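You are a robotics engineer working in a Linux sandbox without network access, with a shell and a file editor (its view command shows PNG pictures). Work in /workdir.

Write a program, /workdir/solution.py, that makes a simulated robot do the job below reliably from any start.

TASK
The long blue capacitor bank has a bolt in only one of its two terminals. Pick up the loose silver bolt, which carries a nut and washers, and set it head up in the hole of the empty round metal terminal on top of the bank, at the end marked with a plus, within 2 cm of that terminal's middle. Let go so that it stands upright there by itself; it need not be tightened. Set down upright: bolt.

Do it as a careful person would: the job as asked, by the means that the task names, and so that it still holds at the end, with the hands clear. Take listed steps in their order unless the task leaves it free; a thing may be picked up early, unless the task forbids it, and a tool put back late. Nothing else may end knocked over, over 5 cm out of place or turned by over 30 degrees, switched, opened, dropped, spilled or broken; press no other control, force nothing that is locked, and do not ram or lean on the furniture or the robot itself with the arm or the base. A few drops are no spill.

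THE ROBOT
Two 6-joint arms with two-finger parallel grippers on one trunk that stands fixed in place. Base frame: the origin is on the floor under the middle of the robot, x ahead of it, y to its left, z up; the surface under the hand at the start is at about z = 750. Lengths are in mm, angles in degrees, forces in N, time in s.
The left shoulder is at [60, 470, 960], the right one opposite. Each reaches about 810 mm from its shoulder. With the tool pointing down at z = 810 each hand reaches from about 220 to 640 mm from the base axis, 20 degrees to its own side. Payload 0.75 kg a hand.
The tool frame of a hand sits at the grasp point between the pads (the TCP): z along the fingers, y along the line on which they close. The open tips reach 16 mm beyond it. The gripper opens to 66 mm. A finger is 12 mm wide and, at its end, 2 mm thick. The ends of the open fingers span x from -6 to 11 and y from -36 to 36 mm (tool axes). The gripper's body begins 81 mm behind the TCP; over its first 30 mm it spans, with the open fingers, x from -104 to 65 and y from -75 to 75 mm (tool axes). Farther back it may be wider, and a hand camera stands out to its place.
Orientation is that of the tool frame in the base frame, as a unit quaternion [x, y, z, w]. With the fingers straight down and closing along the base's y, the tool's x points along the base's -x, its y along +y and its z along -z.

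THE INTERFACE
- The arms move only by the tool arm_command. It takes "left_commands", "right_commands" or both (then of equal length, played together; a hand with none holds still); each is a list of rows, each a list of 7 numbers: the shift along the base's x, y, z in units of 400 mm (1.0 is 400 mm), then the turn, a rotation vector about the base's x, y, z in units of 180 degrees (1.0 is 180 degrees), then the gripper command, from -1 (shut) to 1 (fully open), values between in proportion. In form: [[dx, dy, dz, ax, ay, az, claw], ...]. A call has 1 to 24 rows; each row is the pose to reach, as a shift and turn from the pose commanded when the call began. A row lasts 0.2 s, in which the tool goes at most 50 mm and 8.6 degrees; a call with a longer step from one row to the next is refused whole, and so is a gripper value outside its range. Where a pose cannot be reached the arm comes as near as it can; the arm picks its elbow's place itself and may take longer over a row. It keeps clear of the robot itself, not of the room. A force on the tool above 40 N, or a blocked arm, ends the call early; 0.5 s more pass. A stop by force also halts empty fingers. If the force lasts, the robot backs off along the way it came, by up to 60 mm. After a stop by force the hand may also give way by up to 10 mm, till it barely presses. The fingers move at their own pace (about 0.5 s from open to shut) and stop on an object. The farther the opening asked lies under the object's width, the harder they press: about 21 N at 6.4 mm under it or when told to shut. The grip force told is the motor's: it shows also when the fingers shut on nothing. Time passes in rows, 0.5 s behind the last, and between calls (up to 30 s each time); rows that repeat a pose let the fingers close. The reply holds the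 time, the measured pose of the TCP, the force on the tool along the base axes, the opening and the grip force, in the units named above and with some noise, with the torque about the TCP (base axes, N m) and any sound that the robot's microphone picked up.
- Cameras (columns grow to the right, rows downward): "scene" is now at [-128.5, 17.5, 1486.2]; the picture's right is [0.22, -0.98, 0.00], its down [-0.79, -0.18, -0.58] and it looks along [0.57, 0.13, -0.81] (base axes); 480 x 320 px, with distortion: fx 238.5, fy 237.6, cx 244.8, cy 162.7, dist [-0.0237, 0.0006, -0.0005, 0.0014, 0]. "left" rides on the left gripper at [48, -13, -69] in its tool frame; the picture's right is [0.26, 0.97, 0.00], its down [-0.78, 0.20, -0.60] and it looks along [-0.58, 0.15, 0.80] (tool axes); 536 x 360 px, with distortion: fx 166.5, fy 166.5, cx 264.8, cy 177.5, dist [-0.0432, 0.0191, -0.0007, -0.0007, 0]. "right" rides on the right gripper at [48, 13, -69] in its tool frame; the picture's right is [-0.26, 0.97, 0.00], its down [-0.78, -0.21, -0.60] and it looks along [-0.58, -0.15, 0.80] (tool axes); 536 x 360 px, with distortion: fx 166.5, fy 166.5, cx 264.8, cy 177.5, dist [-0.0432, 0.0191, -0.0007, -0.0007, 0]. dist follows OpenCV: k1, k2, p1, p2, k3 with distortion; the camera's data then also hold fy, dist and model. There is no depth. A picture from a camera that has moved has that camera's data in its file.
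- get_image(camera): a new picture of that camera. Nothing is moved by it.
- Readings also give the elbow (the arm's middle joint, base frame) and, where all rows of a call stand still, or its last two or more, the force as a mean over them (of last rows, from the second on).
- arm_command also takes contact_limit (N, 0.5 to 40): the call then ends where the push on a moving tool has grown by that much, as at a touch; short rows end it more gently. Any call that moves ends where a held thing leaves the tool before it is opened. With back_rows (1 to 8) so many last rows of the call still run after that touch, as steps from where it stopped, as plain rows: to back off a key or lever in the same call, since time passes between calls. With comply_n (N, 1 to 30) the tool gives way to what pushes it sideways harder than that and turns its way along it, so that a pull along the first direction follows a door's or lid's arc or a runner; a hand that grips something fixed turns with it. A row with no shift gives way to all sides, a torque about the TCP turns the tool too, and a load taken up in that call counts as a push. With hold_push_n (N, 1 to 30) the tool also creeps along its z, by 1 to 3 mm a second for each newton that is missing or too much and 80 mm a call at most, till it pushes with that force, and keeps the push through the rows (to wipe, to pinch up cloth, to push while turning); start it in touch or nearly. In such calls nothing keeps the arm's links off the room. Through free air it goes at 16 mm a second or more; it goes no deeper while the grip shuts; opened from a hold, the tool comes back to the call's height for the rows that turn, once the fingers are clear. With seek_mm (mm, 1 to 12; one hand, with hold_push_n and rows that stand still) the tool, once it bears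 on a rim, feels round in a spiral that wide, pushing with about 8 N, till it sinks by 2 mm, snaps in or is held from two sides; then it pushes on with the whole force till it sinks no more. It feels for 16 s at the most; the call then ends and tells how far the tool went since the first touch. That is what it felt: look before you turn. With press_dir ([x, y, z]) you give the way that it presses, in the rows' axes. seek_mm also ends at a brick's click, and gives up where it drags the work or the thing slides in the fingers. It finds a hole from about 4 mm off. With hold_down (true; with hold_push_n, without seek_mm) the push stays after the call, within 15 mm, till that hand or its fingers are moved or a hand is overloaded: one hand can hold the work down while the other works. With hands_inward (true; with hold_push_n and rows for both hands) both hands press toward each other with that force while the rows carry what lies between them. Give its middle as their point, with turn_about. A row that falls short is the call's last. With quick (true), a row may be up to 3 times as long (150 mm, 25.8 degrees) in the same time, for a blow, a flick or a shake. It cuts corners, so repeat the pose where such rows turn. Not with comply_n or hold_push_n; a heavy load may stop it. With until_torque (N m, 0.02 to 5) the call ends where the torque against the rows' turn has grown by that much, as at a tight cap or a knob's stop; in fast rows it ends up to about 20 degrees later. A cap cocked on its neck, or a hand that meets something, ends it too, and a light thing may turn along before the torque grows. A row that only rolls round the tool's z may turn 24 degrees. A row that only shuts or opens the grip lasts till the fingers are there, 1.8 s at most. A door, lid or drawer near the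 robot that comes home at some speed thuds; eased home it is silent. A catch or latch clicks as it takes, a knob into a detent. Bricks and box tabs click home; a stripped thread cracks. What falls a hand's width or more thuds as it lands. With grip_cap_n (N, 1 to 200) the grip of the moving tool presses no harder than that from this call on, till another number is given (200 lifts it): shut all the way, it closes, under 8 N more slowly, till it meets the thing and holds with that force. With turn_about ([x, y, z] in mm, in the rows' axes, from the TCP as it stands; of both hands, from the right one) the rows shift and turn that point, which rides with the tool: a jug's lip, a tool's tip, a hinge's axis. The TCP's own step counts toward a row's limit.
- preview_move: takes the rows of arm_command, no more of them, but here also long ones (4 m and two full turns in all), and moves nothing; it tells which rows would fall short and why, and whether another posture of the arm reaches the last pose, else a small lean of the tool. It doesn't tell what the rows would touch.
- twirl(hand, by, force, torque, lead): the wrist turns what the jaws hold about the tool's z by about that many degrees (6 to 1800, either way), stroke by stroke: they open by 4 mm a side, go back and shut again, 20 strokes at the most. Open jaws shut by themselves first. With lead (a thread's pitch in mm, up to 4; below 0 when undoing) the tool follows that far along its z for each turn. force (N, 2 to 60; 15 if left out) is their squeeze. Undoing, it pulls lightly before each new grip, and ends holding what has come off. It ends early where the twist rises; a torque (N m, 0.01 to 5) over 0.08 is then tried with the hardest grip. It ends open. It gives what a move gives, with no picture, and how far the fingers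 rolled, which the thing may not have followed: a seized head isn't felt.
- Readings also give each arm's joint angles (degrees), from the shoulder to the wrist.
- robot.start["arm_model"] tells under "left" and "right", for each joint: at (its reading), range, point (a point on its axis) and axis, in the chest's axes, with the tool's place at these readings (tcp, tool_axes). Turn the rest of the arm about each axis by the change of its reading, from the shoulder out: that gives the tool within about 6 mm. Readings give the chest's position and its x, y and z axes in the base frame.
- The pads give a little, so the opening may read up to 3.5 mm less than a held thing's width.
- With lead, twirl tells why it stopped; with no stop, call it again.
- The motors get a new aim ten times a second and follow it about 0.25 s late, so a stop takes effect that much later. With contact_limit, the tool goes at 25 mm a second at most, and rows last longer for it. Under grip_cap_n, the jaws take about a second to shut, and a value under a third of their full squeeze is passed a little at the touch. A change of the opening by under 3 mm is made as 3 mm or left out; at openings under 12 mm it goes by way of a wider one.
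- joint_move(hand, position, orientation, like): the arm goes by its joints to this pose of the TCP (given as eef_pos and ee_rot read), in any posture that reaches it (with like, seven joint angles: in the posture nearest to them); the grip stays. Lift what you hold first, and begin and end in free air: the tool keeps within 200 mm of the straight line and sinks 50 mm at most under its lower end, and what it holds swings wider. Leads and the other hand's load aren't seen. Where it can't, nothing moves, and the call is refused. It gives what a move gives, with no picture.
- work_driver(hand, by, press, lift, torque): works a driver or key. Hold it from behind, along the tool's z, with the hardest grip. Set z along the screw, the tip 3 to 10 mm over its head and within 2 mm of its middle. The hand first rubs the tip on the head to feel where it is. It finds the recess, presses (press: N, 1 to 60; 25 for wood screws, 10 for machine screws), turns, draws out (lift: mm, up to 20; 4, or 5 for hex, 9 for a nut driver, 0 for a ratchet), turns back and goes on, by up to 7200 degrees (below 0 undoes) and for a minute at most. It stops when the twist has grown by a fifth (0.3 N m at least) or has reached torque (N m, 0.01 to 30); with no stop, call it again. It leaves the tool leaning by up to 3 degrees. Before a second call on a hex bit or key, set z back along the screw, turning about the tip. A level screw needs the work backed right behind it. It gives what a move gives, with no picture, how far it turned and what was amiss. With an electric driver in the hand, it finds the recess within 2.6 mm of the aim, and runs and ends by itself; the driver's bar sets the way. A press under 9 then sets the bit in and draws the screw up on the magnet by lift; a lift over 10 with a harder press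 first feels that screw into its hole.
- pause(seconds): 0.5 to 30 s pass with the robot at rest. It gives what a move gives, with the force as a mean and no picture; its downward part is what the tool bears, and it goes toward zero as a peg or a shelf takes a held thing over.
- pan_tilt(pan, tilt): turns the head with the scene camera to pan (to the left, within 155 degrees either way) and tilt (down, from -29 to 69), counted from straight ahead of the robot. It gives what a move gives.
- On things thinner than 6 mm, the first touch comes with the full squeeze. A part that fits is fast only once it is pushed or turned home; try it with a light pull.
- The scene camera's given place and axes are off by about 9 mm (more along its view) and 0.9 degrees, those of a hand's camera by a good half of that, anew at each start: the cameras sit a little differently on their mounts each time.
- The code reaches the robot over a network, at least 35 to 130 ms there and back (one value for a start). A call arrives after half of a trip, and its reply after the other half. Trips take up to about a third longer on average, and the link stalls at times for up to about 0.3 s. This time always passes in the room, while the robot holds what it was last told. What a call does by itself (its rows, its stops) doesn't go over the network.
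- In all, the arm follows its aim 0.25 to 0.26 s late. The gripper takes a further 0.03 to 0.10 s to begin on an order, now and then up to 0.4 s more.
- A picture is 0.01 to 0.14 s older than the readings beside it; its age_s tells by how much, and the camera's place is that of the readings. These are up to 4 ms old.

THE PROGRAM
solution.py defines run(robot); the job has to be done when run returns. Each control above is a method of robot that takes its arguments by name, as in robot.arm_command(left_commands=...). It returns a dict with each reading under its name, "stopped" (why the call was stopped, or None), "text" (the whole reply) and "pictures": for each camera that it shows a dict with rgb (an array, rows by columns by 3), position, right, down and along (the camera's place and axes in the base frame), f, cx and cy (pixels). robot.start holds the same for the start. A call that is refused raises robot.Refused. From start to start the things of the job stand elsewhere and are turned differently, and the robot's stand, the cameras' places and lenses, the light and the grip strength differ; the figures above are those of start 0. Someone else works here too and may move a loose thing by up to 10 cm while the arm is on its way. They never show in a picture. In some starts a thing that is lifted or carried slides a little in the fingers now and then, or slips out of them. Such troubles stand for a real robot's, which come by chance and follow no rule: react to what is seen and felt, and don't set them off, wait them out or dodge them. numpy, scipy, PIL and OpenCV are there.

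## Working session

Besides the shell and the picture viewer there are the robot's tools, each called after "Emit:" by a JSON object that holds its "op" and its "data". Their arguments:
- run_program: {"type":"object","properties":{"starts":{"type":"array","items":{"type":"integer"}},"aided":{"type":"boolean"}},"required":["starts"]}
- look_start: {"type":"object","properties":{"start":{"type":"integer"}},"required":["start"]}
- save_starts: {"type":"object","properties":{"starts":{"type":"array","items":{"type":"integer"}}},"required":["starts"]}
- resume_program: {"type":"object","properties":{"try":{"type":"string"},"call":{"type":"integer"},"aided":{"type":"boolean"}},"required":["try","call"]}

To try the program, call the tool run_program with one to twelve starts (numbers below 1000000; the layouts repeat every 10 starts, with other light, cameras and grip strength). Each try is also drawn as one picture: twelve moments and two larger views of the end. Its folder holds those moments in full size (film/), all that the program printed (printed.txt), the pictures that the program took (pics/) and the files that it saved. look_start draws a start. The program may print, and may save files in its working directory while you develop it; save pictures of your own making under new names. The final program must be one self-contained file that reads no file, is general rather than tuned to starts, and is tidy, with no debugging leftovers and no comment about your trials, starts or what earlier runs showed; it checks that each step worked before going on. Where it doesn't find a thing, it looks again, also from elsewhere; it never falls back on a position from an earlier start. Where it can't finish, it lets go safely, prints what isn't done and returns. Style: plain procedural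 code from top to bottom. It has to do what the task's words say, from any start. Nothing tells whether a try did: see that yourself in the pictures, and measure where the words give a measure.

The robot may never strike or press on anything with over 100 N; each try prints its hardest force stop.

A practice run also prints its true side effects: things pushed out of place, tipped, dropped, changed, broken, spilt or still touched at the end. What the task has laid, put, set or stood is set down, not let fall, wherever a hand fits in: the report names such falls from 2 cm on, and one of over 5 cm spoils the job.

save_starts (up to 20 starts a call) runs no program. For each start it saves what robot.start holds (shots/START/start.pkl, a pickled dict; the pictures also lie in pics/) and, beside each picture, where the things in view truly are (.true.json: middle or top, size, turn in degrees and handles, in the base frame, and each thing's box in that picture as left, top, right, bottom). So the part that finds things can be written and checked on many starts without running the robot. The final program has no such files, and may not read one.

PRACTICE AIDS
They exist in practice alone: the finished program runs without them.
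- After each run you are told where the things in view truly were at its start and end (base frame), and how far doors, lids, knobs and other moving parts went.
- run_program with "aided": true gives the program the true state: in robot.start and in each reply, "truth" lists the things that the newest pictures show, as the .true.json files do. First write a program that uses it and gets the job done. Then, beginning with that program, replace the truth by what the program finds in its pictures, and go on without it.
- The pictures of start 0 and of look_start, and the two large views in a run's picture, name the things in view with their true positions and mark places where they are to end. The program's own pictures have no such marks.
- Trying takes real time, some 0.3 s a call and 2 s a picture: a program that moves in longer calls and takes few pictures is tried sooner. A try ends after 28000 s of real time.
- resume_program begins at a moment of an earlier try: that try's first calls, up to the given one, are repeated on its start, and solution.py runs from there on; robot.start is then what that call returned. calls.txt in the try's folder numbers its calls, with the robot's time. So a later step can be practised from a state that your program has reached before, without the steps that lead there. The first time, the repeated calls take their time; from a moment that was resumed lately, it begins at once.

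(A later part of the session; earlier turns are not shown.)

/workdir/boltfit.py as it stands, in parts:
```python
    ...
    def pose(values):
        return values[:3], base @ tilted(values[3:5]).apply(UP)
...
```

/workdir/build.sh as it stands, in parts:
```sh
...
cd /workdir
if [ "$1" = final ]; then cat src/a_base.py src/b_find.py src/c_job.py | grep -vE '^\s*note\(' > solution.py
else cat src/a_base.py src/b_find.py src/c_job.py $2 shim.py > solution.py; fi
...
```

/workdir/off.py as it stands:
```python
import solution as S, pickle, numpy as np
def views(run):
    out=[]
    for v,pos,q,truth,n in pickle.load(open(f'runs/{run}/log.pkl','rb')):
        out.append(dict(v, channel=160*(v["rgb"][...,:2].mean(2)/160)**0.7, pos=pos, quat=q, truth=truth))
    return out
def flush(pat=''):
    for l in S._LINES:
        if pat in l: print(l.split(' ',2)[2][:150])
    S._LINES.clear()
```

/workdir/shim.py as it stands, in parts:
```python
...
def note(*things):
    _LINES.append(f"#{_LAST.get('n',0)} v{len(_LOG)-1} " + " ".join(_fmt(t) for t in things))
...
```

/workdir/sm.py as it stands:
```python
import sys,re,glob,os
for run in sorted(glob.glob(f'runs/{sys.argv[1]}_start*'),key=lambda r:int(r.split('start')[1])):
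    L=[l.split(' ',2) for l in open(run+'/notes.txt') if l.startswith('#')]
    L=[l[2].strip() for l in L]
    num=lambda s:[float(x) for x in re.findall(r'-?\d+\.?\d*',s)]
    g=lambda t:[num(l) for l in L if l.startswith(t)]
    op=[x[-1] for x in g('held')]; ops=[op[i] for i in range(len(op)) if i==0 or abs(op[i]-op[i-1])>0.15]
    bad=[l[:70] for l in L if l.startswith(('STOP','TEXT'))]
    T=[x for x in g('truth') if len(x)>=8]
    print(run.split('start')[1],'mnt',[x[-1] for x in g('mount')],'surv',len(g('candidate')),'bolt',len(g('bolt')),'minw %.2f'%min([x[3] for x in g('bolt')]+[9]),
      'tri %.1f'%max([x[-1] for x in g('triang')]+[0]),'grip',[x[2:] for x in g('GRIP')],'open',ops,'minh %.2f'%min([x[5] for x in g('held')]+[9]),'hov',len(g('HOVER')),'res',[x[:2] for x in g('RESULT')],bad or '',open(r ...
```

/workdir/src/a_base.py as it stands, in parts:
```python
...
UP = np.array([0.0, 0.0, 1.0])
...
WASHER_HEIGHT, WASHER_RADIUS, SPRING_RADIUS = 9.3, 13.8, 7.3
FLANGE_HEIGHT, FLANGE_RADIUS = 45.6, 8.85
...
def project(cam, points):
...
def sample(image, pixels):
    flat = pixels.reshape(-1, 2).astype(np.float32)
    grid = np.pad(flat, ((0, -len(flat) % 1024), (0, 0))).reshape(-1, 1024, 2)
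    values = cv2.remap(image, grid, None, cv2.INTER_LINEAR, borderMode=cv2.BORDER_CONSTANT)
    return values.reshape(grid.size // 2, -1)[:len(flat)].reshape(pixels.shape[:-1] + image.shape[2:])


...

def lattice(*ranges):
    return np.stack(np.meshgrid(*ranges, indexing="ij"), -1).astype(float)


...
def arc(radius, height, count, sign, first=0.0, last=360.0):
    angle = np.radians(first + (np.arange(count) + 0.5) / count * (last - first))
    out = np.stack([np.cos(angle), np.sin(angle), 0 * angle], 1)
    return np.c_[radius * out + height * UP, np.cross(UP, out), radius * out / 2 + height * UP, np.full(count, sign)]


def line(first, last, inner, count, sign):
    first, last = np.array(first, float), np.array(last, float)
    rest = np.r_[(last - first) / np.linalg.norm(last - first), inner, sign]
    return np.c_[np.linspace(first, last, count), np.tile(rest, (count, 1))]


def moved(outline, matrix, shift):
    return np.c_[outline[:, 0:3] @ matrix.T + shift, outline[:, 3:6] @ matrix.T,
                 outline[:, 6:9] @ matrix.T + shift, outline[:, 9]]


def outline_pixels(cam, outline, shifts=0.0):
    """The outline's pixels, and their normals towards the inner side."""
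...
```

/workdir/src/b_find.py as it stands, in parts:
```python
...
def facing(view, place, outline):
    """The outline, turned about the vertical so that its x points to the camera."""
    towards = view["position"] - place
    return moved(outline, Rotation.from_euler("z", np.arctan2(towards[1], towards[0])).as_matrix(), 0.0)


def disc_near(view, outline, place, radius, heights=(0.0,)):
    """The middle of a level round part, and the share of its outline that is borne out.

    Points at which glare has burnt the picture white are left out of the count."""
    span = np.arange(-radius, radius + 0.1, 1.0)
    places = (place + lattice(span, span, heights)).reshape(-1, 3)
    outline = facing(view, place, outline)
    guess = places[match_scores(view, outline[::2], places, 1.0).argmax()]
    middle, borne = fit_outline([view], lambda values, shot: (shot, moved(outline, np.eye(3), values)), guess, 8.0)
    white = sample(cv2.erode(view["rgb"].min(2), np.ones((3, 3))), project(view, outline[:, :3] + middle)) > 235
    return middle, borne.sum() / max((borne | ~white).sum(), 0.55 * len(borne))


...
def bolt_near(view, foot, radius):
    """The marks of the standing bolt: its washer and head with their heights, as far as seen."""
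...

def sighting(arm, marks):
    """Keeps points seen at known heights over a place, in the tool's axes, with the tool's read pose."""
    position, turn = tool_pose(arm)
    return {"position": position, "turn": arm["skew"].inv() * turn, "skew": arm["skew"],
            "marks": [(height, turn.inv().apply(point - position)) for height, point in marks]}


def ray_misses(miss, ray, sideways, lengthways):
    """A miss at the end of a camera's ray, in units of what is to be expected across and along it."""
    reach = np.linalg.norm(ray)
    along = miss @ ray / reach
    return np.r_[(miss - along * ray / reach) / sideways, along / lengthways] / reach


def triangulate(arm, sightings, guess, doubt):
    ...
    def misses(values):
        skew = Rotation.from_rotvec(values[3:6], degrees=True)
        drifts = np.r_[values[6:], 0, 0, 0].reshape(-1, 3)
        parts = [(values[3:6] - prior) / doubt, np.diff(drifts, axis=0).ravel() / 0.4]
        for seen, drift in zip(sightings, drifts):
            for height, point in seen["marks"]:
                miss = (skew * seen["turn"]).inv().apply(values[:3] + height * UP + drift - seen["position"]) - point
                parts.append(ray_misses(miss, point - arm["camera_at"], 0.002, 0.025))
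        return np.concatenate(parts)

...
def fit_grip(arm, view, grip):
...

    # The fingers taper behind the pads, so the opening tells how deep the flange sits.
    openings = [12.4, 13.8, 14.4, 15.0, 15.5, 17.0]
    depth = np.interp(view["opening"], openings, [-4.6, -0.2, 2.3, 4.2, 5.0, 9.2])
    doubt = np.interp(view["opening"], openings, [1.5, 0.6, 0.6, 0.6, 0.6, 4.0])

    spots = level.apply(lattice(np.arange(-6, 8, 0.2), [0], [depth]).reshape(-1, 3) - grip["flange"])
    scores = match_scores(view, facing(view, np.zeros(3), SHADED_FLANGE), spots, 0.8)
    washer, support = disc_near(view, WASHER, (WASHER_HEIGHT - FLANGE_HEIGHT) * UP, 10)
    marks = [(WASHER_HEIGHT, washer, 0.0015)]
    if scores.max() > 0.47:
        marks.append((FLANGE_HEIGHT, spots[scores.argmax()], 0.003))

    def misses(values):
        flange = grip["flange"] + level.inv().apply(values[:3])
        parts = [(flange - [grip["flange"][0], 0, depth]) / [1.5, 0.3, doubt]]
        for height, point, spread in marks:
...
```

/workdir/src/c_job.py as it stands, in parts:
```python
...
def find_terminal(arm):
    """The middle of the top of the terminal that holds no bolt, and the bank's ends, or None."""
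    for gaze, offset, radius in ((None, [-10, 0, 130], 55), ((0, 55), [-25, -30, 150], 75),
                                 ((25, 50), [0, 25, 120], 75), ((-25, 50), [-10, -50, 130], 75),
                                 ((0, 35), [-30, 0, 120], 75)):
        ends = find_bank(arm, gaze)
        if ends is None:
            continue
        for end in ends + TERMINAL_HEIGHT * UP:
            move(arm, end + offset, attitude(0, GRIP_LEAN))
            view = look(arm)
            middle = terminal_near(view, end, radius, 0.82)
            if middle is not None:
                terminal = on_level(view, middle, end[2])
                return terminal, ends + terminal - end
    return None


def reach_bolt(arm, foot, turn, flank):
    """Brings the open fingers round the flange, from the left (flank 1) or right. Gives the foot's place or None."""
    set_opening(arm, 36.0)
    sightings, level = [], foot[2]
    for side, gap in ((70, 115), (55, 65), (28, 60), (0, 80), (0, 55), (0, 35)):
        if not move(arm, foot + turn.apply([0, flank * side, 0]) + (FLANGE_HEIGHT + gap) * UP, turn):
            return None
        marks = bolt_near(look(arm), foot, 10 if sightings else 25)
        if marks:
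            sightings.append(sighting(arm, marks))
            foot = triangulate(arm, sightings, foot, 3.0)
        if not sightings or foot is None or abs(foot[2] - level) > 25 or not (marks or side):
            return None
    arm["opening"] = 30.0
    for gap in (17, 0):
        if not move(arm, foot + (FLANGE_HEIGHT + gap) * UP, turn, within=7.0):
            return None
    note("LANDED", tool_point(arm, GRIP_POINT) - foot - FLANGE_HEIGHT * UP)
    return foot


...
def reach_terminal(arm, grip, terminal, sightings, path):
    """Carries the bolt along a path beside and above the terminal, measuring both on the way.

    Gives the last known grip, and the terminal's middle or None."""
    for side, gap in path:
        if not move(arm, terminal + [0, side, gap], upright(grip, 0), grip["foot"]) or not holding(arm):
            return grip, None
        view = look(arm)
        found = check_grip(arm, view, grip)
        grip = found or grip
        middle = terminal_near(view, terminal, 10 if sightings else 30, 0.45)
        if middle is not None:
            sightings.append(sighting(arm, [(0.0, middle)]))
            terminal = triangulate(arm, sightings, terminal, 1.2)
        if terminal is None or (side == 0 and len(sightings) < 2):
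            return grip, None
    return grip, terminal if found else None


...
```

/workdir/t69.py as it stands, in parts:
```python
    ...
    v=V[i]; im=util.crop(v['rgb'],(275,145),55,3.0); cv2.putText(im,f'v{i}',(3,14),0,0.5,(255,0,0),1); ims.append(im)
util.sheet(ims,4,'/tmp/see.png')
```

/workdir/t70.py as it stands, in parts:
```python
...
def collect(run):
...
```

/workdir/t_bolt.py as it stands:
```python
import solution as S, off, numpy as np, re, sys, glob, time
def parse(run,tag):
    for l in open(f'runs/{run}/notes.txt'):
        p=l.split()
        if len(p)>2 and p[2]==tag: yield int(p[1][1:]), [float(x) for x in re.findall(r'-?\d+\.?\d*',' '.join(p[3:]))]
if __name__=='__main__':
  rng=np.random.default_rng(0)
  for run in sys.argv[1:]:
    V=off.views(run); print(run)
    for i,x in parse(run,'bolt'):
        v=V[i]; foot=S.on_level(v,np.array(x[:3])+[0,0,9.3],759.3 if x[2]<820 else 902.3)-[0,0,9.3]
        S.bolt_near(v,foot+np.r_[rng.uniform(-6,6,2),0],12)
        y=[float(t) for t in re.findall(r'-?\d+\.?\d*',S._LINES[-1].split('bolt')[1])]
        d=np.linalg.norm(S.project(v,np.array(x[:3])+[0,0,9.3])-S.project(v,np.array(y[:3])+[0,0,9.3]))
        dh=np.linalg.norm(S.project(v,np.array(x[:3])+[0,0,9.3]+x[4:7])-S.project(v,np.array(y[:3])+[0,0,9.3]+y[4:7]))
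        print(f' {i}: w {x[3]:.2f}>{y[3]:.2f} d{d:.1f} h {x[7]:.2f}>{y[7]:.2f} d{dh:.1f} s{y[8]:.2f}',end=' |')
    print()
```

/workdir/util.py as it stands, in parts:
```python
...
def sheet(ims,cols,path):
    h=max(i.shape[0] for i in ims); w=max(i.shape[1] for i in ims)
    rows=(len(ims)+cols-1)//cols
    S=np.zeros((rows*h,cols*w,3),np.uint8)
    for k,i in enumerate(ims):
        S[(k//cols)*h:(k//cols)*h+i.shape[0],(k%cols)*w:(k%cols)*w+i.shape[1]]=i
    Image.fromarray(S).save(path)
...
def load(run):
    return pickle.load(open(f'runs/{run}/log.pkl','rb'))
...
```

```bash
cd /workdir && cat > t71.py <<'E'
from t70 import *
D=pickle.load(open('/tmp/D.pkl','rb'))
def tri(d,length=0.025,scale=1e-4,doubt=1.2,drift=0.4,side=0.002,use=slice(None),bias=0.0):
    sightings=d['seen'][use]; prior=d['seen'][0]['skew'].as_rotvec(degrees=True)
    def misses(values):
        skew=Rotation.from_rotvec(values[3:6],degrees=True); drifts=np.r_[values[7:],0,0,0].reshape(-1,3)
        parts=[(values[3:6]-prior)/doubt,np.diff(drifts,axis=0).ravel()/drift,[(values[6]-bias)/scale]]
        for seen,dr in zip(sightings,drifts):
            for height,point in seen['marks']:
                ray=point-d['cam']; point=point+ray*values[6]*np.linalg.norm(ray)/150
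                miss=(skew*seen['turn']).inv().apply(values[:3]+height*UP+dr-seen['position'])-point
                parts.append(ray_misses(miss,ray,side,length))
        return np.concatenate(parts)
    f=least_squares(misses,np.r_[d['guess'],prior,bias,np.zeros(3*len(sightings)-3)],loss='soft_l1')
    skew=Rotation.from_rotvec(f.x[3:6],degrees=True)
    return d['pos']+(skew*d['raw']).apply(d['foot'])-f.x[:3]-d['true'],f.x[6]
for name,kw in [('base',{}),('len.05',dict(length=0.05)),('len.1',dict(length=0.1)),('sc.02',dict(scale=0.02)),('sc.04',dict(scale=0.04)),('sc.04 l.012',dict(scale=0.04,length=0.012)),('len.012',dict(length=0.012)),('skip2',dict(use=slice(2,None))),('skip2 sc',dict(use=slice(2,None),scale=0.04)),('bias',dict(bias=0.06))]:
    R=[tri(d,**kw) for d in D]; E=np.array([r[0] for r in R])
    print('%-12s'%name,'mean',E[:-1].mean(0),'sd',E[:-1].std(0),'max',np.abs(E[:-1]).max(0),'8827',E[-1],'scale %.3f %.3f | %.3f'%(np.mean([r[1] for r in R[:-1]]),np.std([r[1] for r in R[:-1]]),R[-1][1]))
E
python t71.py
```

```text
base         mean [ 0.54 -0.19  0.05] sd [0.75 0.42 0.91] max [1.58 1.07 2.28] 8827 [ 3.37 -0.21 -5.54] scale 0.000 0.000 | 0.000
len.05       mean [ 0.12 -0.28  0.81] sd [1.22 0.51 1.82] max [2.39 1.58 5.08] 8827 [ 2.8  -0.29 -3.67] scale 0.000 0.000 | 0.000
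len.1        mean [-0.13 -0.33  1.27] sd [1.59 0.56 2.53] max [3.23 1.81 7.47] 8827 [ 2.28 -0.38 -2.08] scale 0.000 0.000 | 0.000
sc.02        mean [-0.15 -0.3   1.3 ] sd [1.37 0.54 2.17] max [2.83 1.73 6.91] 8827 [ 2.44 -0.39 -2.59] scale 0.010 0.014 | 0.022
sc.04        mean [-0.27 -0.32  1.51] sd [1.51 0.56 2.43] max [3.25 1.81 7.68] 8827 [ 2.14 -0.45 -1.68] scale 0.012 0.017 | 0.028
sc.04 l.012  mean [-0.44 -0.27  1.84] sd [1.23 0.55 2.  ] max [2.95 1.69 7.08] 8827 [ 2.12 -0.56 -1.64] scale 0.014 0.016 | 0.029
len.012      mean [ 0.68 -0.07 -0.2 ] sd [0.69 0.39 0.99] max [2.23 0.77 2.73] 8827 [ 3.74 -0.17 -6.82] scale 0.000 0.000 | 0.000
skip2        mean [ 0.31 -0.19  0.45] sd [0.7  0.4  0.85] max [1.49 0.88 2.35] 8827 [ 3.34  0.69 -6.02] scale 0.000 0.000 | 0.000
skip2 sc     mean [-0.15 -0.33  1.36] sd [1.54 0.64 2.78] max [3.18 2.1  8.81] 8827 [ 0.44 -0.03  1.57] scale 0.007 0.020 | 0.048
bias         mean [-3.02 -0.67  6.2 ] sd [0.9  0.55 1.21] max [5.06 1.95 9.  ] 8827 [ 0.54 -0.71  2.9 ] scale 0.060 0.000 | 0.060
```

```bash
cd /workdir && ls -d runs/04[4-9]* runs/05[01]* | sed 's/runs.//;s/_start.*//' | uniq -c | tr '\n' ' '; cat > t72.py <<'E'
from t70 import *
rows=[]
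for r in sorted(sum([glob.glob(f'runs/{a}_start*') for a in sys.argv[1:]],[])):
    run=r[5:]
    try: d=collect(run)
    except Exception as e: continue
    if not d: continue
    V=off.views(run); Te=dict(parse(run,'terminal')); Tr=dict(parse(run,'triangulate')); g=[i for i,x in parse(run,'GRIP')][0]; h=[i for i,x in parse(run,'HOVER')][0]
    zt=d['guess'][2]+(d['est']-d['true'])[2]
    for n,i in enumerate([i for i in range(g+1,h) if i in Tr]):
        v=V[i]; m=np.array(Te[i][:3]); ring=facing(v,m,arc(10.9,0,24,1,-100,100)); px,nm=outline_pixels(v,moved(ring,np.eye(3),m))
        st=np.arange(-4,4.1,0.5); prof=np.median(sample(v['rgb'].astype(np.float32),px[:,None]+st[:,None]*nm[:,None]),0)
        rpx=np.linalg.norm(px-project(v,m),axis=1).mean(); rel=(m[2]-zt)/(v['position'][2]-m[2])
        rows.append((int(run.split('start')[1]),n,rel,rel*rpx,*prof[0],*prof[-1],*prof[:,0]))
R=np.array(rows); np.save('/tmp/R.npy',R); print(len(R))
E
python t72.py 044 045 046 047 048 049 050 051 057 058 059 068; cat > t73.py <<'E'
import numpy as np,cv2,util
np.set_printoptions(precision=2,suppress=True,linewidth=200)
R=np.load('/tmp/R.npy'); R=R[R[:,1]>=2]
P=R[:,10:]
steep=(P[:,11]-P[:,0])/(P[:,-1]-P[:,0])
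F={'out g':R[:,5],'out b':R[:,6],'in r':R[:,7],'in b':R[:,9],'p10':P[:,10],'p11':P[:,11],'p9':P[:,9],'steep':steep}
ims=[]
for k,x in F.items():
    im=np.full((260,330,3),255,np.uint8); lo,hi=x.min(),x.max()
    cv2.line(im,(0,170),(330,170),(200,200,200),1)
    for a,b,s in zip(x,R[:,3],R[:,0]): cv2.circle(im,(int(10+310*(a-lo)/(hi-lo)),int(170-130*b)),2,(255,0,0) if s==8827 else (0,0,0),-1)
    cv2.putText(im,f'{k} [{lo:.1f},{hi:.1f}] r={np.corrcoef(x,R[:,3])[0,1]:.2f}',(5,14),0,0.5,(0,0,0),1); ims.append(im)
util.sheet(ims,4,'/tmp/see.png')
for r in R[R[:,0]==8827]: print(r[1:4],r[4:10],r[10:])
for r in R[R[:,0]==3170]: print(r[1:4],r[4:10],r[10:])
E
python t73.py
```

```text
      3 044       7 045      11 046       5 047       4 048       1 049       1 050       2 051 294
[2.   0.07 0.76] [ 41.42 130.39 250.53 254.77 254.69 255.  ] [ 41.42  41.84  43.04  44.23  47.85  56.    69.67 102.74 147.53 201.46 234.75 253.5  254.44 254.62 254.51 254.62 254.77]
[3.   0.06 0.62] [ 63.35 149.76 254.31 254.89 254.9  254.99] [ 63.35  66.31  69.52  73.61  77.63  82.33  94.88 122.21 168.79 215.77 245.79 252.8  254.34 254.55 254.51 254.62 254.89]
[4.   0.05 0.53] [ 63.03 142.53 254.35 254.42 254.52 254.05] [ 63.03  65.82  66.93  69.49  69.33  72.66  85.06 111.53 160.55 215.05 244.47 252.57 254.8  254.65 254.47 254.28 254.42]
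[5.   0.03 0.37] [ 56.36 132.97 252.64 254.82 254.76 254.38] [ 56.36  57.85  60.08  60.6   63.9   70.77  81.76 114.18 156.57 202.89 239.76 253.51 254.12 254.41 254.55 254.51 254.82]
[ 2.   -0.   -0.03] [ 10.47  43.01 125.63 174.56 167.72 165.12] [ 10.47   9.06   6.66   6.35   5.37  10.33  22.25  45.56  80.89 116.29 148.26 175.43 184.49 181.42 177.13 175.04 174.56]
[ 3.   -0.01 -0.13] [ 46.7   99.69 216.05 254.41 254.35 254.71] [ 46.7   49.82  48.46  46.11  38.5   39.81  50.04  81.5  143.52 207.3  245.89 254.57 255.   255.   254.93 254.54 254.41]
[ 4.   -0.01 -0.17] [ 39.56  88.42 193.47 250.26 248.01 248.61] [ 39.56  41.04  41.69  38.89  32.31  38.14  52.    88.41 135.88 189.95 232.91 247.22 251.23 250.93 251.04 250.66 250.26]
[5.   0.01 0.19] [ 19.51  60.09 151.68 246.06 244.82 244.11] [ 19.51  20.01  22.55  25.64  29.1   34.13  45.29  69.17  97.46 154.95 209.99 236.44 244.85 246.1  246.26 246.85 246.06]
```

View /tmp/see.png

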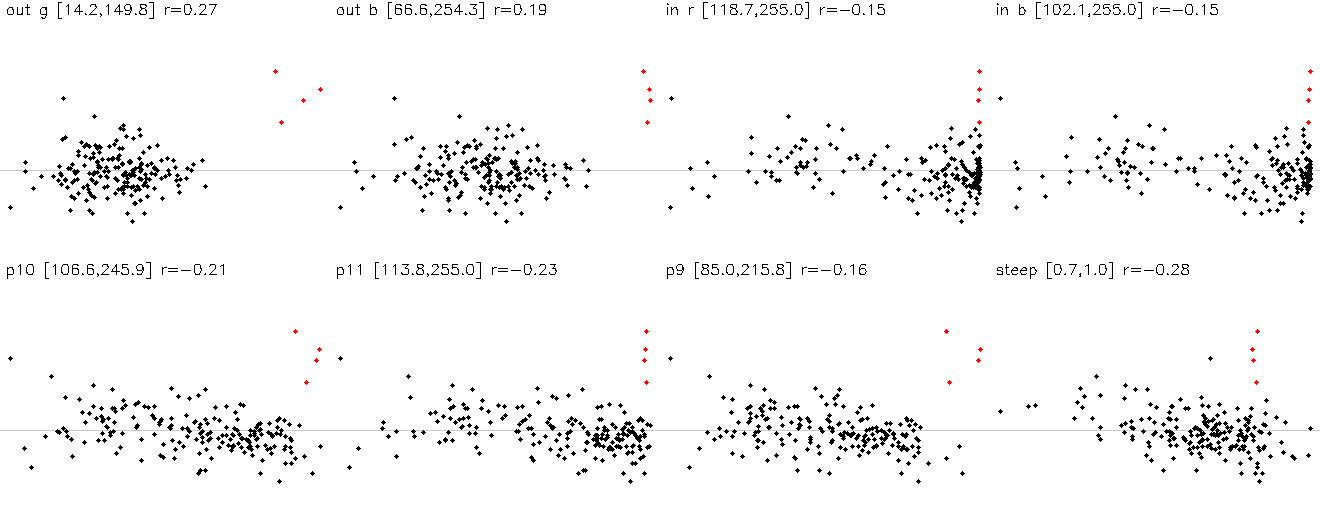

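```bash
cd /workdir && python - <<'E'
import off,glob,numpy as np
from t_bolt import parse
A=[]
for r in sorted(glob.glob('runs/05[79]_start*')+glob.glob('runs/068*')):
    run=r[5:]; V=off.views(run); g=[i for i,x in parse(run,'GRIP')][0]
    f=lambda i:(V[i]['rgb'].min(2)>235).mean()
    print(run[9:],np.round([100*f(i) for i in range(g-6,g+8)],1))
E
```

```text
110 [0.2 0.3 0.2 0.1 0.1 0.1 0.1 0.4 0.3 0.2 0.6 0.4 0.3 0.1]
111 [0.2 0.2 0.3 0.2 0.2 0.1 0.  0.3 0.  0.2 0.5 0.5 0.3 0.2]
112 [0.2 0.3 0.3 0.2 0.2 0.1 0.1 0.5 0.2 0.2 0.6 0.6 0.4 0.4]
113 [0.5 0.3 0.3 0.3 0.2 0.3 0.  0.7 0.5 0.3 0.7 0.6 0.8 0.6]
130 [0.2 0.3 0.7 0.5 0.2 0.2 0.1 0.1 0.6 0.6 0.6 0.4 0.5 0.2]
131 [0.1 0.2 0.2 0.2 0.2 0.  0.  0.4 0.3 0.2 0.4 0.4 0.4 0.2]
132 [0.2 0.3 0.1 0.1 0.4 0.1 0.1 0.5 0.3 0.2 0.6 0.5 0.3 0.2]
133 [0.2 0.2 0.3 0.3 0.2 0.2 0.  0.5 0.2 0.2 0.7 0.2 0.5 0.2]
134 [0.1 0.2 0.2 0.2 0.2 0.2 0.  0.4 0.3 0.4 0.6 0.5 0.3 0.2]
135 [0.5 0.9 0.2 0.6 0.6 0.2 0.  0.4 0.3 0.4 0.8 0.5 0.4 0.3]
136 [0.2 0.3 0.2 0.2 0.2 0.  0.  0.5 0.1 0.1 0.6 0.6 0.4 0.3]
137 [0.1 0.2 0.2 0.1 0.  0.1 0.  0.  0.4 0.4 0.  0.4 0.  0. ]
138 [0.  0.  0.  0.  0.  0.1 0.  0.  0.  0.  0.  0.  0.  0.2]
139 [0.2 0.  0.2 1.  1.8 0.9 0.5 0.6 0.5 0.4 0.6 0.6 0.4 0.4]
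1025 [0.  0.  0.  0.  0.  0.  0.  0.  0.  0.3 0.  0.  0.  0. ]
1031 [0.1 0.2 0.3 0.2 0.2 0.1 0.  0.5 0.3 0.3 0.5 0.5 0.2 0.2]
1070 [0.2 0.3 0.4 0.1 0.1 0.2 0.1 0.5 0.4 0.4 0.6 0.7 0.4 0.2]
1088 [0.1 0.2 0.2 0.1 0.1 0.1 0.  0.3 0.2 0.2 0.5 0.4 0.2 0.2]
3170 [0.3 0.4 1.  0.5 0.5 0.5 0.8 0.9 0.8 0.8 1.5 0.9 0.7 0.6]
8827 [4.1 5.3 9.8 3.5 7.5 7.8 7.2 9.2 5.5 7.9 8.4 7.3 7.3 6.7]
```

```bash
cd /workdir && python - <<'E'
def rep(a,b):
    global s
    assert s.count(a)==1,(a,s.count(a)); s=s.replace(a,b)
p='src/a_base.py'; s=open(p).read()
rep('''def lattice(*ranges):''','''def burnt_out(picture):
    """1 at the pixels that glare has turned plain white, else 0."""
    return (cv2.erode(picture["rgb"].min(2), np.ones((3, 3))) > 235).astype(np.uint8)


def lattice(*ranges):''')
open(p,'w').write(s)
p='src/b_find.py'; s=open(p).read()
rep('def disc_near(view, outline, place, radius, heights=(0.0,)):','def disc_near(view, outline, place, radius, heights=(0.0,), excused=0.45):')
rep('Points at which glare has burnt the picture white are left out of the count.','Burnt-out points, up to the excused share of all, are left out of the count.')
rep('''    white = sample(cv2.erode(view["rgb"].min(2), np.ones((3, 3))), project(view, outline[:, :3] + middle)) > 235
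    return middle, borne.sum() / max((borne | ~white).sum(), 0.55 * len(borne))
''','''    hidden = ~borne & (sample(burnt_out(view), project(view, outline[:, :3] + middle)) > 0)
    return middle, borne.mean() / (1 - min(hidden.mean(), excused))
''')
rep('(WASHER_HEIGHT - FLANGE_HEIGHT) * UP, 10)','(WASHER_HEIGHT - FLANGE_HEIGHT) * UP, 10, excused=0.0)')
rep('''def sighting(arm, marks):
    """Keeps points seen at known heights over a place, in the tool's axes, with the tool's read pose."""
''','''def sighting(arm, view, marks):
    """Keeps points seen at known heights over a place, in the tool's axes, with the tool's read pose.

    Glare swells bright parts, so that their size then tells less about their distance."""
''')
rep('''"skew": arm["skew"],
''','''"skew": arm["skew"],
            "range_doubt": np.hypot(0.025, 2 * burnt_out(view).mean()),
''')
rep('0.002, 0.025))','0.002, seen["range_doubt"]))')
open(p,'w').write(s)
p='src/c_job.py'; s=open(p).read()
rep('''        marks = bolt_near(look(arm), foot, 10 if sightings else 25)
''','''        view = look(arm)
        marks = bolt_near(view, foot, 10 if sightings else 25)
''')
rep('sighting(arm, marks)','sighting(arm, view, marks)')
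rep('sighting(arm, [(0.0, middle)])','sighting(arm, view, [(0.0, middle)])')
open(p,'w').write(s)
E
cat > x_gain.py <<'E'


_plain_look = look
def look(arm):
    v = _plain_look(arm)
    if "gain" not in arm:
        level = ((arm["robot"].start["pictures"]["left"]["rgb"] / 255.) ** 2.2).mean()
        arm["gain"] = 1.0 if level > 0.2 else min((0.24 / level) ** (1 / 2.2), 1.4)
        note("GAIN", arm["gain"])
    v["rgb"] = np.clip(v["rgb"] * arm["gain"], 0, 255).astype(np.uint8)
    return v
E
./build.sh dev x_gain.py
```

```text
(no output)
```

Emit:
{"op": "run_program", "data": {"starts": [8827,1041,1044,1046], "aided": true}}

```text
start 8827: the program ran to its end; ended at 135 s after 93 calls; force stops 0; side effects: none; picture: runs/069_start8827/film.png
truly, at the start (base frame, mm): plus terminal bolt middle [236.0, 2.0, 776.0], turned -88.0 degrees; supercapacitor bank middle [335.0, 49.0, 821.0], turned -82.0 degrees; minus terminal bolt middle [359.0, -117.0, 919.0], turned -82.0 degrees; minus terminal nut middle [359.0, -117.0, 900.0], turned to 90.0 degrees (shut 0.0, open 12470.0); minus terminal washer middle [359.0, -117.0, 894.0], slid to -0.0 (shut 0.0, open 43.0); plus terminal nut middle [236.0, 2.0, 765.0], turned to 90.0 degrees (shut 0.0, open 7862.0); plus terminal washer middle [236.0, 2.0, 758.0], slid to -0.2 (shut 0.0, open 27.0); adapter minus wire middle [430.0, 66.0, 752.0]; black meter lead middle [466.0, 22.0, 762.0]; red meter lead middle [468.0, 43.0, 764.0]; red banana plug middle [504.0, -49.0, 783.0], turned -97.0 degrees; black banana plug middle [501.0, -68.0, 783.0], turned -97.0 degrees; pliers handle middle [267.0, -197.0, 756.0], turned to 5.0 degrees (shut 0.0, open 34.0); pliers middle [288.0, -199.0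, 756.0], turned 81.0 degrees; hand fan middle [246.0, 428.0, 831.0], turned 51.0 degrees; adapter plus wire middle [414.0, 140.0, 754.0]
truly, at the end (base frame, mm): plus terminal bolt middle [236.0, 2.0, 776.0], turned -88.0 degrees; supercapacitor bank middle [335.0, 49.0, 821.0], turned -82.0 degrees; fan rotor middle [246.0, 428.0, 858.0], turned to -0.0 degrees (shut 0.0, open 360.0); hand fan middle [246.0, 428.0, 831.0], turned 51.0 degrees; minus terminal bolt middle [359.0, -117.0, 919.0], turned -82.0 degrees; power adapter middle [486.0, 322.0, 791.0], turned -115.0 degrees; minus terminal nut middle [359.0, -117.0, 900.0], turned to 90.0 degrees (shut 0.0, open 12470.0); minus terminal washer middle [359.0, -117.0, 894.0], slid to -0.0 (shut 0.0, open 43.0); power strip middle [427.0, 374.0, 766.0], turned -115.0 degrees; load resistor middle [380.0, -430.0, 757.0], turned -78.0 degrees; adapter cord middle [488.0, 238.0, 771.0]; adapter plus wire middle [405.0, 223.0, 755.0]; red alligator clip lever middle [428.0, 230.0, 756.0], turned to -0.0 degrees (shut 0.0, open 38.0); red alligator clip middle [423.0, 225.0, 756.0], turned -15.0 degrees; fan stand middle [246.0, 428.0, 763.0], turned 51.0 degrees; test lamp middle [500.0, -450.0, 771.0], turned -98.0 degrees
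truly, parts that move: minus terminal nut turns from 0 (shut) to 12470 (open) degrees: 90 at the start, 90 to 90 on the way, 90 at the end; minus terminal washer slides from 0 (shut) to 43 (open) mm: -0 at the start, -0 to -0 on the way, -0 at the end; plus terminal nut turns from 0 (shut) to 7862 (open) degrees: 90 at the start, 90 to 90 on the way, 90 at the end; plus terminal washer slides from 0 (shut) to 27 (open) mm: -0.2 at the start, -0.2 to -0.2 on the way, -0.2 at the end; pliers handle turns from 0 (shut) to 34 (open) degrees: 5 at the start, 5 to 5 on the way, 5 at the end; black alligator clip lever turns from 0 (shut) to 38 (open) degrees: -0 at the start, -0 to -0 on the way, -0 at the end; red alligator clip lever turns from 0 (shut) to 38 (open) degrees: -0 at the start, -0 to -0 on the way, -0 at the end; fan rotor turns from 0 (shut) to 360 (open) degrees: -0 at the start, -0 to -0 on the way, -0 at the end
The bolt is not set: no standing bolt could be picked up.

start 1041: the program ran to its end; ended at 87 s after 70 calls; force stops 0; side effects: none; picture: runs/069_start1041/film.png
truly, at the start (base frame, mm): plus terminal bolt middle [302.0, -20.0, 776.0], turned -111.0 degrees; supercapacitor bank middle [385.0, 49.0, 821.0], turned -82.0 degrees; minus terminal bolt middle [409.0, -117.0, 919.0], turned -82.0 degrees; minus terminal nut middle [409.0, -117.0, 900.0], turned to 90.0 degrees (shut 0.0, open 12470.0); minus terminal washer middle [409.0, -117.0, 894.0], slid to -0.0 (shut 0.0, open 43.0); plus terminal nut middle [302.0, -20.0, 765.0], turned to 90.0 degrees (shut 0.0, open 7862.0); plus terminal washer middle [302.0, -20.0, 758.0], slid to -0.2 (shut 0.0, open 27.0); pliers handle middle [317.0, -197.0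, 756.0], turned to 5.0 degrees (shut 0.0, open 34.0); pliers middle [338.0, -199.0, 756.0], turned 81.0 degrees; adapter minus wire middle [480.0, 66.0, 752.0]; black meter lead middle [516.0, 22.0, 762.0]; hand fan middle [296.0, 428.0, 831.0], turned 51.0 degrees; red meter lead middle [518.0, 43.0, 764.0]; black banana plug middle [551.0, -68.0, 783.0], turned -97.0 degrees; red banana plug middle [554.0, -49.0, 783.0], turned -97.0 degrees; adapter plus wire middle [464.0, 140.0, 754.0]
truly, at the end (base frame, mm): plus terminal bolt middle [363.0, 206.0, 919.0], turned -118.0 degrees; supercapacitor bank middle [385.0, 49.0, 821.0], turned -82.0 degrees; plus terminal nut middle [363.0, 206.0, 908.0], turned to 90.0 degrees (shut 0.0, open 7862.0); plus spring washer middle [363.0, 206.0, 904.0], slid to 0.3 (shut 0.0, open 28.0); plus terminal washer middle [363.0, 206.0, 901.0], slid to -0.2 (shut 0.0, open 27.0); fan rotor middle [296.0, 428.0, 858.0], turned to -0.0 degrees (shut 0.0, open 360.0); hand fan middle [296.0, 428.0, 831.0], turned 51.0 degrees; fan button middle [310.0, 417.0, 792.0], slid to -0.0 (shut 0.0, open 2.0); red tape marker middle [405.0, 369.0, 776.0], turned -91.0 degrees; adapter plus wire middle [419.0, 392.0, 779.0]; adapter plus wire middle [402.0, 322.0, 759.0]; power adapter middle [536.0, 322.0, 791.0], turned -115.0 degrees; minus terminal bolt middle [409.0, -117.0, 919.0], turned -82.0 degrees; power strip middle [477.0, 374.0, 766.0], turned -115.0 degrees; minus terminal nut middle [409.0, -117.0, 900.0], turned to 90.0 degrees (shut 0.0, open 12470.0); fan stand middle [296.0, 428.0, 763.0], turned 51.0 degrees
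truly, parts that move: minus terminal nut turns from 0 (shut) to 12470 (open) degrees: 90 at the start, 90 to 90 on the way, 90 at the end; minus terminal washer slides from 0 (shut) to 43 (open) mm: -0 at the start, -0 to -0 on the way, -0 at the end; plus terminal nut turns from 0 (shut) to 7862 (open) degrees: 90 at the start, 90 to 90 on the way, 90 at the end; plus terminal washer slides from 0 (shut) to 27 (open) mm: -0.2 at the start, -0.2 to -0.2 on the way, -0.2 at the end; pliers handle turns from 0 (shut) to 34 (open) degrees: 5 at the start, 5 to 5 on the way, 5 at the end; black alligator clip lever turns from 0 (shut) to 38 (open) degrees: -0 at the start, -0 to -0 on the way, -0 at the end; red alligator clip lever turns from 0 (shut) to 38 (open) degrees: -0 at the start, -0 to -0 on the way, -0 at the end; fan rotor turns from 0 (shut) to 360 (open) degrees: -0 at the start, -0 to -0 on the way, -0 at the end
The bolt stands in the plus terminal.

start 1044: the program ran to its end; ended at 76 s after 58 calls; force stops 0; side effects: none; picture: runs/069_start1044/film.png
truly, at the start (base frame, mm): plus terminal bolt middle [237.0, -12.0, 776.0], turned -114.0 degrees; supercapacitor bank middle [335.0, 49.0, 821.0], turned -82.0 degrees; minus terminal bolt middle [359.0, -117.0, 919.0], turned -82.0 degrees; minus terminal nut middle [359.0, -117.0, 900.0], turned to 90.0 degrees (shut 0.0, open 12470.0); minus spring washer middle [359.0, -117.0, 896.0], slid to 0.3 (shut 0.0, open 44.0); minus terminal washer middle [359.0, -117.0, 894.0], slid to -0.0 (shut 0.0, open 43.0); plus terminal nut middle [237.0, -12.0, 765.0], turned to 90.0 degrees (shut 0.0, open 7862.0); plus terminal washer middle [237.0, -12.0, 758.0], slid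 to -0.2 (shut 0.0, open 27.0); fan rotor middle [246.0, 428.0, 858.0], turned to -0.0 degrees (shut 0.0, open 360.0); adapter minus wire middle [430.0, 66.0, 752.0]; black meter lead middle [466.0, 22.0, 762.0]; red meter lead middle [468.0, 43.0, 764.0]; red banana plug middle [504.0, -49.0, 783.0], turned -97.0 degrees; black banana plug middle [501.0, -68.0, 783.0], turned -97.0 degrees; pliers handle middle [267.0, -197.0, 756.0], turned to 5.0 degrees (shut 0.0, open 34.0); pliers middle [288.0, -199.0, 756.0], turned 81.0 degrees
truly, at the end (base frame, mm): plus terminal bolt middle [313.0, 206.0, 919.0], turned -121.0 degrees; supercapacitor bank middle [335.0, 49.0, 821.0], turned -82.0 degrees; plus terminal nut middle [313.0, 206.0, 908.0], turned to 90.0 degrees (shut 0.0, open 7862.0); plus spring washer middle [313.0, 206.0, 904.0], slid to 0.3 (shut 0.0, open 28.0); plus terminal washer middle [313.0, 206.0, 901.0], slid to -0.2 (shut 0.0, open 27.0); fan rotor middle [246.0, 428.0, 858.0], turned to -0.0 degrees (shut 0.0, open 360.0); hand fan middle [246.0, 428.0, 831.0], turned 51.0 degrees; power adapter middle [486.0, 322.0, 791.0], turned -115.0 degrees; red tape marker middle [355.0, 368.0, 776.0], turned -91.0 degrees; adapter plus wire middle [369.0, 392.0, 779.0]; fan button middle [260.0, 416.0, 792.0], slid to -0.0 (shut 0.0, open 2.0); minus terminal bolt middle [359.0, -117.0, 919.0], turned -82.0 degrees; adapter plus wire middle [352.0, 322.0, 759.0]; power strip middle [427.0, 374.0, 766.0], turned -115.0 degrees; minus terminal nut middle [359.0, -117.0, 900.0], turned to 90.0 degrees (shut 0.0, open 12470.0); minus spring washer middle [359.0, -117.0, 896.0], slid to 0.3 (shut 0.0, open 44.0)
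truly, parts that move: minus terminal nut turns from 0 (shut) to 12470 (open) degrees: 90 at the start, 90 to 90 on the way, 90 at the end; minus spring washer slides from 0 (shut) to 44 (open) mm: 0.3 at the start, 0.3 to 0.3 on the way, 0.3 at the end; minus terminal washer slides from 0 (shut) to 43 (open) mm: -0 at the start, -0 to -0 on the way, -0 at the end; plus terminal nut turns from 0 (shut) to 7862 (open) degrees: 90 at the start, 90 to 90 on the way, 90 at the end; plus terminal washer slides from 0 (shut) to 27 (open) mm: -0.2 at the start, -0.2 to -0.2 on the way, -0.2 at the end; fan rotor turns from 0 (shut) to 360 (open) degrees: -0 at the start, -0 to -0 on the way, -0 at the end; pliers handle turns from 0 (shut) to 34 (open) degrees: 5 at the start, 5 to 5 on the way, 5 at the end; red alligator clip lever turns from 0 (shut) to 38 (open) degrees: -0 at the start, -0 to -0 on the way, -0 at the end
The bolt stands in the plus terminal.

start 1046: the program ran to its end; ended at 74 s after 58 calls; force stops 0; side effects: none; picture: runs/069_start1046/film.png
truly, at the start (base frame, mm): plus terminal bolt middle [237.0, -31.0, 776.0], turned 100.0 degrees; supercapacitor bank middle [335.0, 49.0, 821.0], turned -82.0 degrees; minus terminal bolt middle [359.0, -117.0, 919.0], turned -82.0 degrees; minus terminal nut middle [359.0, -117.0, 900.0], turned to 90.0 degrees (shut 0.0, open 12470.0); minus spring washer middle [359.0, -117.0, 896.0], slid to 0.3 (shut 0.0, open 44.0); minus terminal washer middle [359.0, -117.0, 894.0], slid to -0.0 (shut 0.0, open 43.0); plus terminal nut middle [237.0, -31.0, 765.0], turned to 90.0 degrees (shut 0.0, open 7862.0); plus terminal washer middle [237.0, -31.0, 758.0], slid to -0.2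 (shut 0.0, open 27.0); pliers handle middle [267.0, -197.0, 756.0], turned to 5.0 degrees (shut 0.0, open 34.0); pliers middle [288.0, -199.0, 756.0], turned 81.0 degrees; black banana plug middle [501.0, -68.0, 783.0], turned -97.0 degrees; red banana plug middle [504.0, -49.0, 783.0], turned -97.0 degrees; black meter lead middle [466.0, 22.0, 762.0]; adapter minus wire middle [430.0, 66.0, 752.0]; fan rotor middle [246.0, 428.0, 858.0], turned to -0.0 degrees (shut 0.0, open 360.0); red meter lead middle [468.0, 43.0, 764.0]
truly, at the end (base frame, mm): plus terminal bolt middle [313.0, 206.0, 919.0], turned 92.0 degrees; supercapacitor bank middle [335.0, 49.0, 821.0], turned -82.0 degrees; plus terminal nut middle [313.0, 206.0, 908.0], turned to 90.0 degrees (shut 0.0, open 7862.0); plus spring washer middle [313.0, 206.0, 904.0], slid to 0.3 (shut 0.0, open 28.0); plus terminal washer middle [313.0, 206.0, 901.0], slid to -0.2 (shut 0.0, open 27.0); fan rotor middle [246.0, 428.0, 858.0], turned to -0.0 degrees (shut 0.0, open 360.0); hand fan middle [246.0, 428.0, 831.0], turned 51.0 degrees; red tape marker middle [355.0, 368.0, 776.0], turned -91.0 degrees; power adapter middle [486.0, 322.0, 791.0], turned -115.0 degrees; adapter plus wire middle [369.0, 392.0, 779.0]; minus terminal bolt middle [359.0, -117.0, 919.0], turned -82.0 degrees; fan button middle [260.0, 416.0, 792.0], slid to -0.0 (shut 0.0, open 2.0); adapter plus wire middle [352.0, 322.0, 759.0]; power strip middle [427.0, 374.0, 766.0], turned -115.0 degrees; minus terminal nut middle [359.0, -117.0, 900.0], turned to 90.0 degrees (shut 0.0, open 12470.0); minus spring washer middle [359.0, -117.0, 896.0], slid to 0.3 (shut 0.0, open 44.0)
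truly, parts that move: minus terminal nut turns from 0 (shut) to 12470 (open) degrees: 90 at the start, 90 to 90 on the way, 90 at the end; minus spring washer slides from 0 (shut) to 44 (open) mm: 0.3 at the start, 0.3 to 0.3 on the way, 0.3 at the end; minus terminal washer slides from 0 (shut) to 43 (open) mm: -0 at the start, -0 to -0 on the way, -0 at the end; plus terminal nut turns from 0 (shut) to 7862 (open) degrees: 90 at the start, 90 to 90 on the way, 90 at the end; plus terminal washer slides from 0 (shut) to 27 (open) mm: -0.2 at the start, -0.2 to -0.2 on the way, -0.2 at the end; pliers handle turns from 0 (shut) to 34 (open) degrees: 5 at the start, 5 to 5 on the way, 5 at the end; fan rotor turns from 0 (shut) to 360 (open) degrees: -0 at the start, -0 to -0 on the way, -0 at the end; black alligator clip lever turns from 0 (shut) to 38 (open) degrees: -0 at the start, -0 to -0 on the way, -0 at the end
The bolt stands in the plus terminal.
```

```bash
cd /workdir && grep -E " (candidate|bolt|triangulate|LANDED|GRIP) " runs/069_start8827/notes.txt | sed -E 's/\.[0-9]( |\])/\1/g' | cut -d' ' -f2- | cut -c1-135 | head -50; python sm.py 069 | cut -c1-170; python t70.py 069 | cut -c1-60
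```

```text
v3 candidate [[278 -178 750] [227 232 750]] [0.858 0.795]
v4 bolt [277 -187 741] 0.333 [2 0.211 16] 0.000 0.789
v5 bolt [211 252 742] 0.153 [2 3 42] 0.000 0.669
v6 candidate [[206 127 750] [200 174 750] [204 255 750] [242 4 750] [282 -175 750] [227 231 750]] [0.790 0.827 0.810 1 0.828 0.794]
v7 bolt [227 -5 758] 0.370 [0.185 6 25] 0.000 0.854
v8 candidate [[207 239 750] [264 -154 750] [297 -117 750]] [0.818 0.931 0.838]
v9 bolt [275 -168 759] 0.267 [5 2 40] 0.000 0.705
v10 bolt [297 -123 755] 0.450 [1 7 44] 0.000 0.719
v11 candidate [[192 234 750] [228 7 750]] [0.791 0.837]
v12 bolt [236 -2 767] 0.515 [7 11 15] 0.333 0.866
v13 bolt [197 237 762] 0.183 [3 4 37] 0.000 0.638
v14 candidate [[229 22 750] [271 -139 750] [297 -111 750]] [0.846 0.855 0.903]
v15 bolt [295 -121 763] 0.483 [3 4 36] 0.000 0.686
v16 bolt [302 -127 738] 0.417 [-5 9 61] 0.000 0.746
v17 candidate [[197 -19 750] [206 166 750] [231 24 750] [282 -172 750] [229 224 750] [262 63 750]] [0.782 0.872 0.850 0.860 0.844 0.780
v18 bolt [224 177 765] 0.300 [0.946 8 26] 0.000 0.629
v19 candidate [[269 -177 750] [297 -120 750]] [0.901 0.813]
v20 bolt [269 -199 741] 0.300 [-0.909 9 42] 0.000 0.854
v21 bolt [297 -125 751] 0.300 [1 8 49] 0.000 0.687
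v22 candidate [[232 6 750] [232 33 750] [230 189 750]] [0.822 0.831 0.803]
v23 bolt [224 19 717] 0.233 [-7 -12 65] 0.000 0.783
v24 bolt [224 -8 764] 0.318 [0.604 7 19] 0.000 0.808
1041 mnt [1.0] surv 1 bolt 7 minw 0.82 tri 2.5 grip [[4.6, -2.0, 1.8]] open [14.3] minh 0.62 hov 4 res [[0.399, 0.274]]  The bolt sta
1044 mnt [1.0] surv 1 bolt 7 minw 0.82 tri 1.4 grip [[0.131, -0.402, 1.7]] open [14.3, 13.9, 13.7, 13.4] minh 0.68 hov 2 res [[0.539, 0.126]]  The bolt sta
1046 mnt [0.986] surv 1 bolt 7 minw 0.88 tri 0.7 grip [[0.557, -1.8, 1.7]] open [14.0] minh 0.72 hov 2 res [[0.971, -0.039]]  The bolt sta
8827 mnt [1.0] surv 8 bolt 14 minw 0.15 tri 0.0 grip [] open [] minh 9.00 hov 0 res []  The bolt is 
1041 err [ 1.04  0.11 -0.4 ] white [0.  0.  0.3 1.  1.  0.9]
1044 err [-0.36 -0.44  1.3 ] white [0.  0.  0.4 1.  1.  0.5]
1046 err [-0.53 -0.1   1.9 ] white [0.  0.  0.4 1.  1.  0.6]
```

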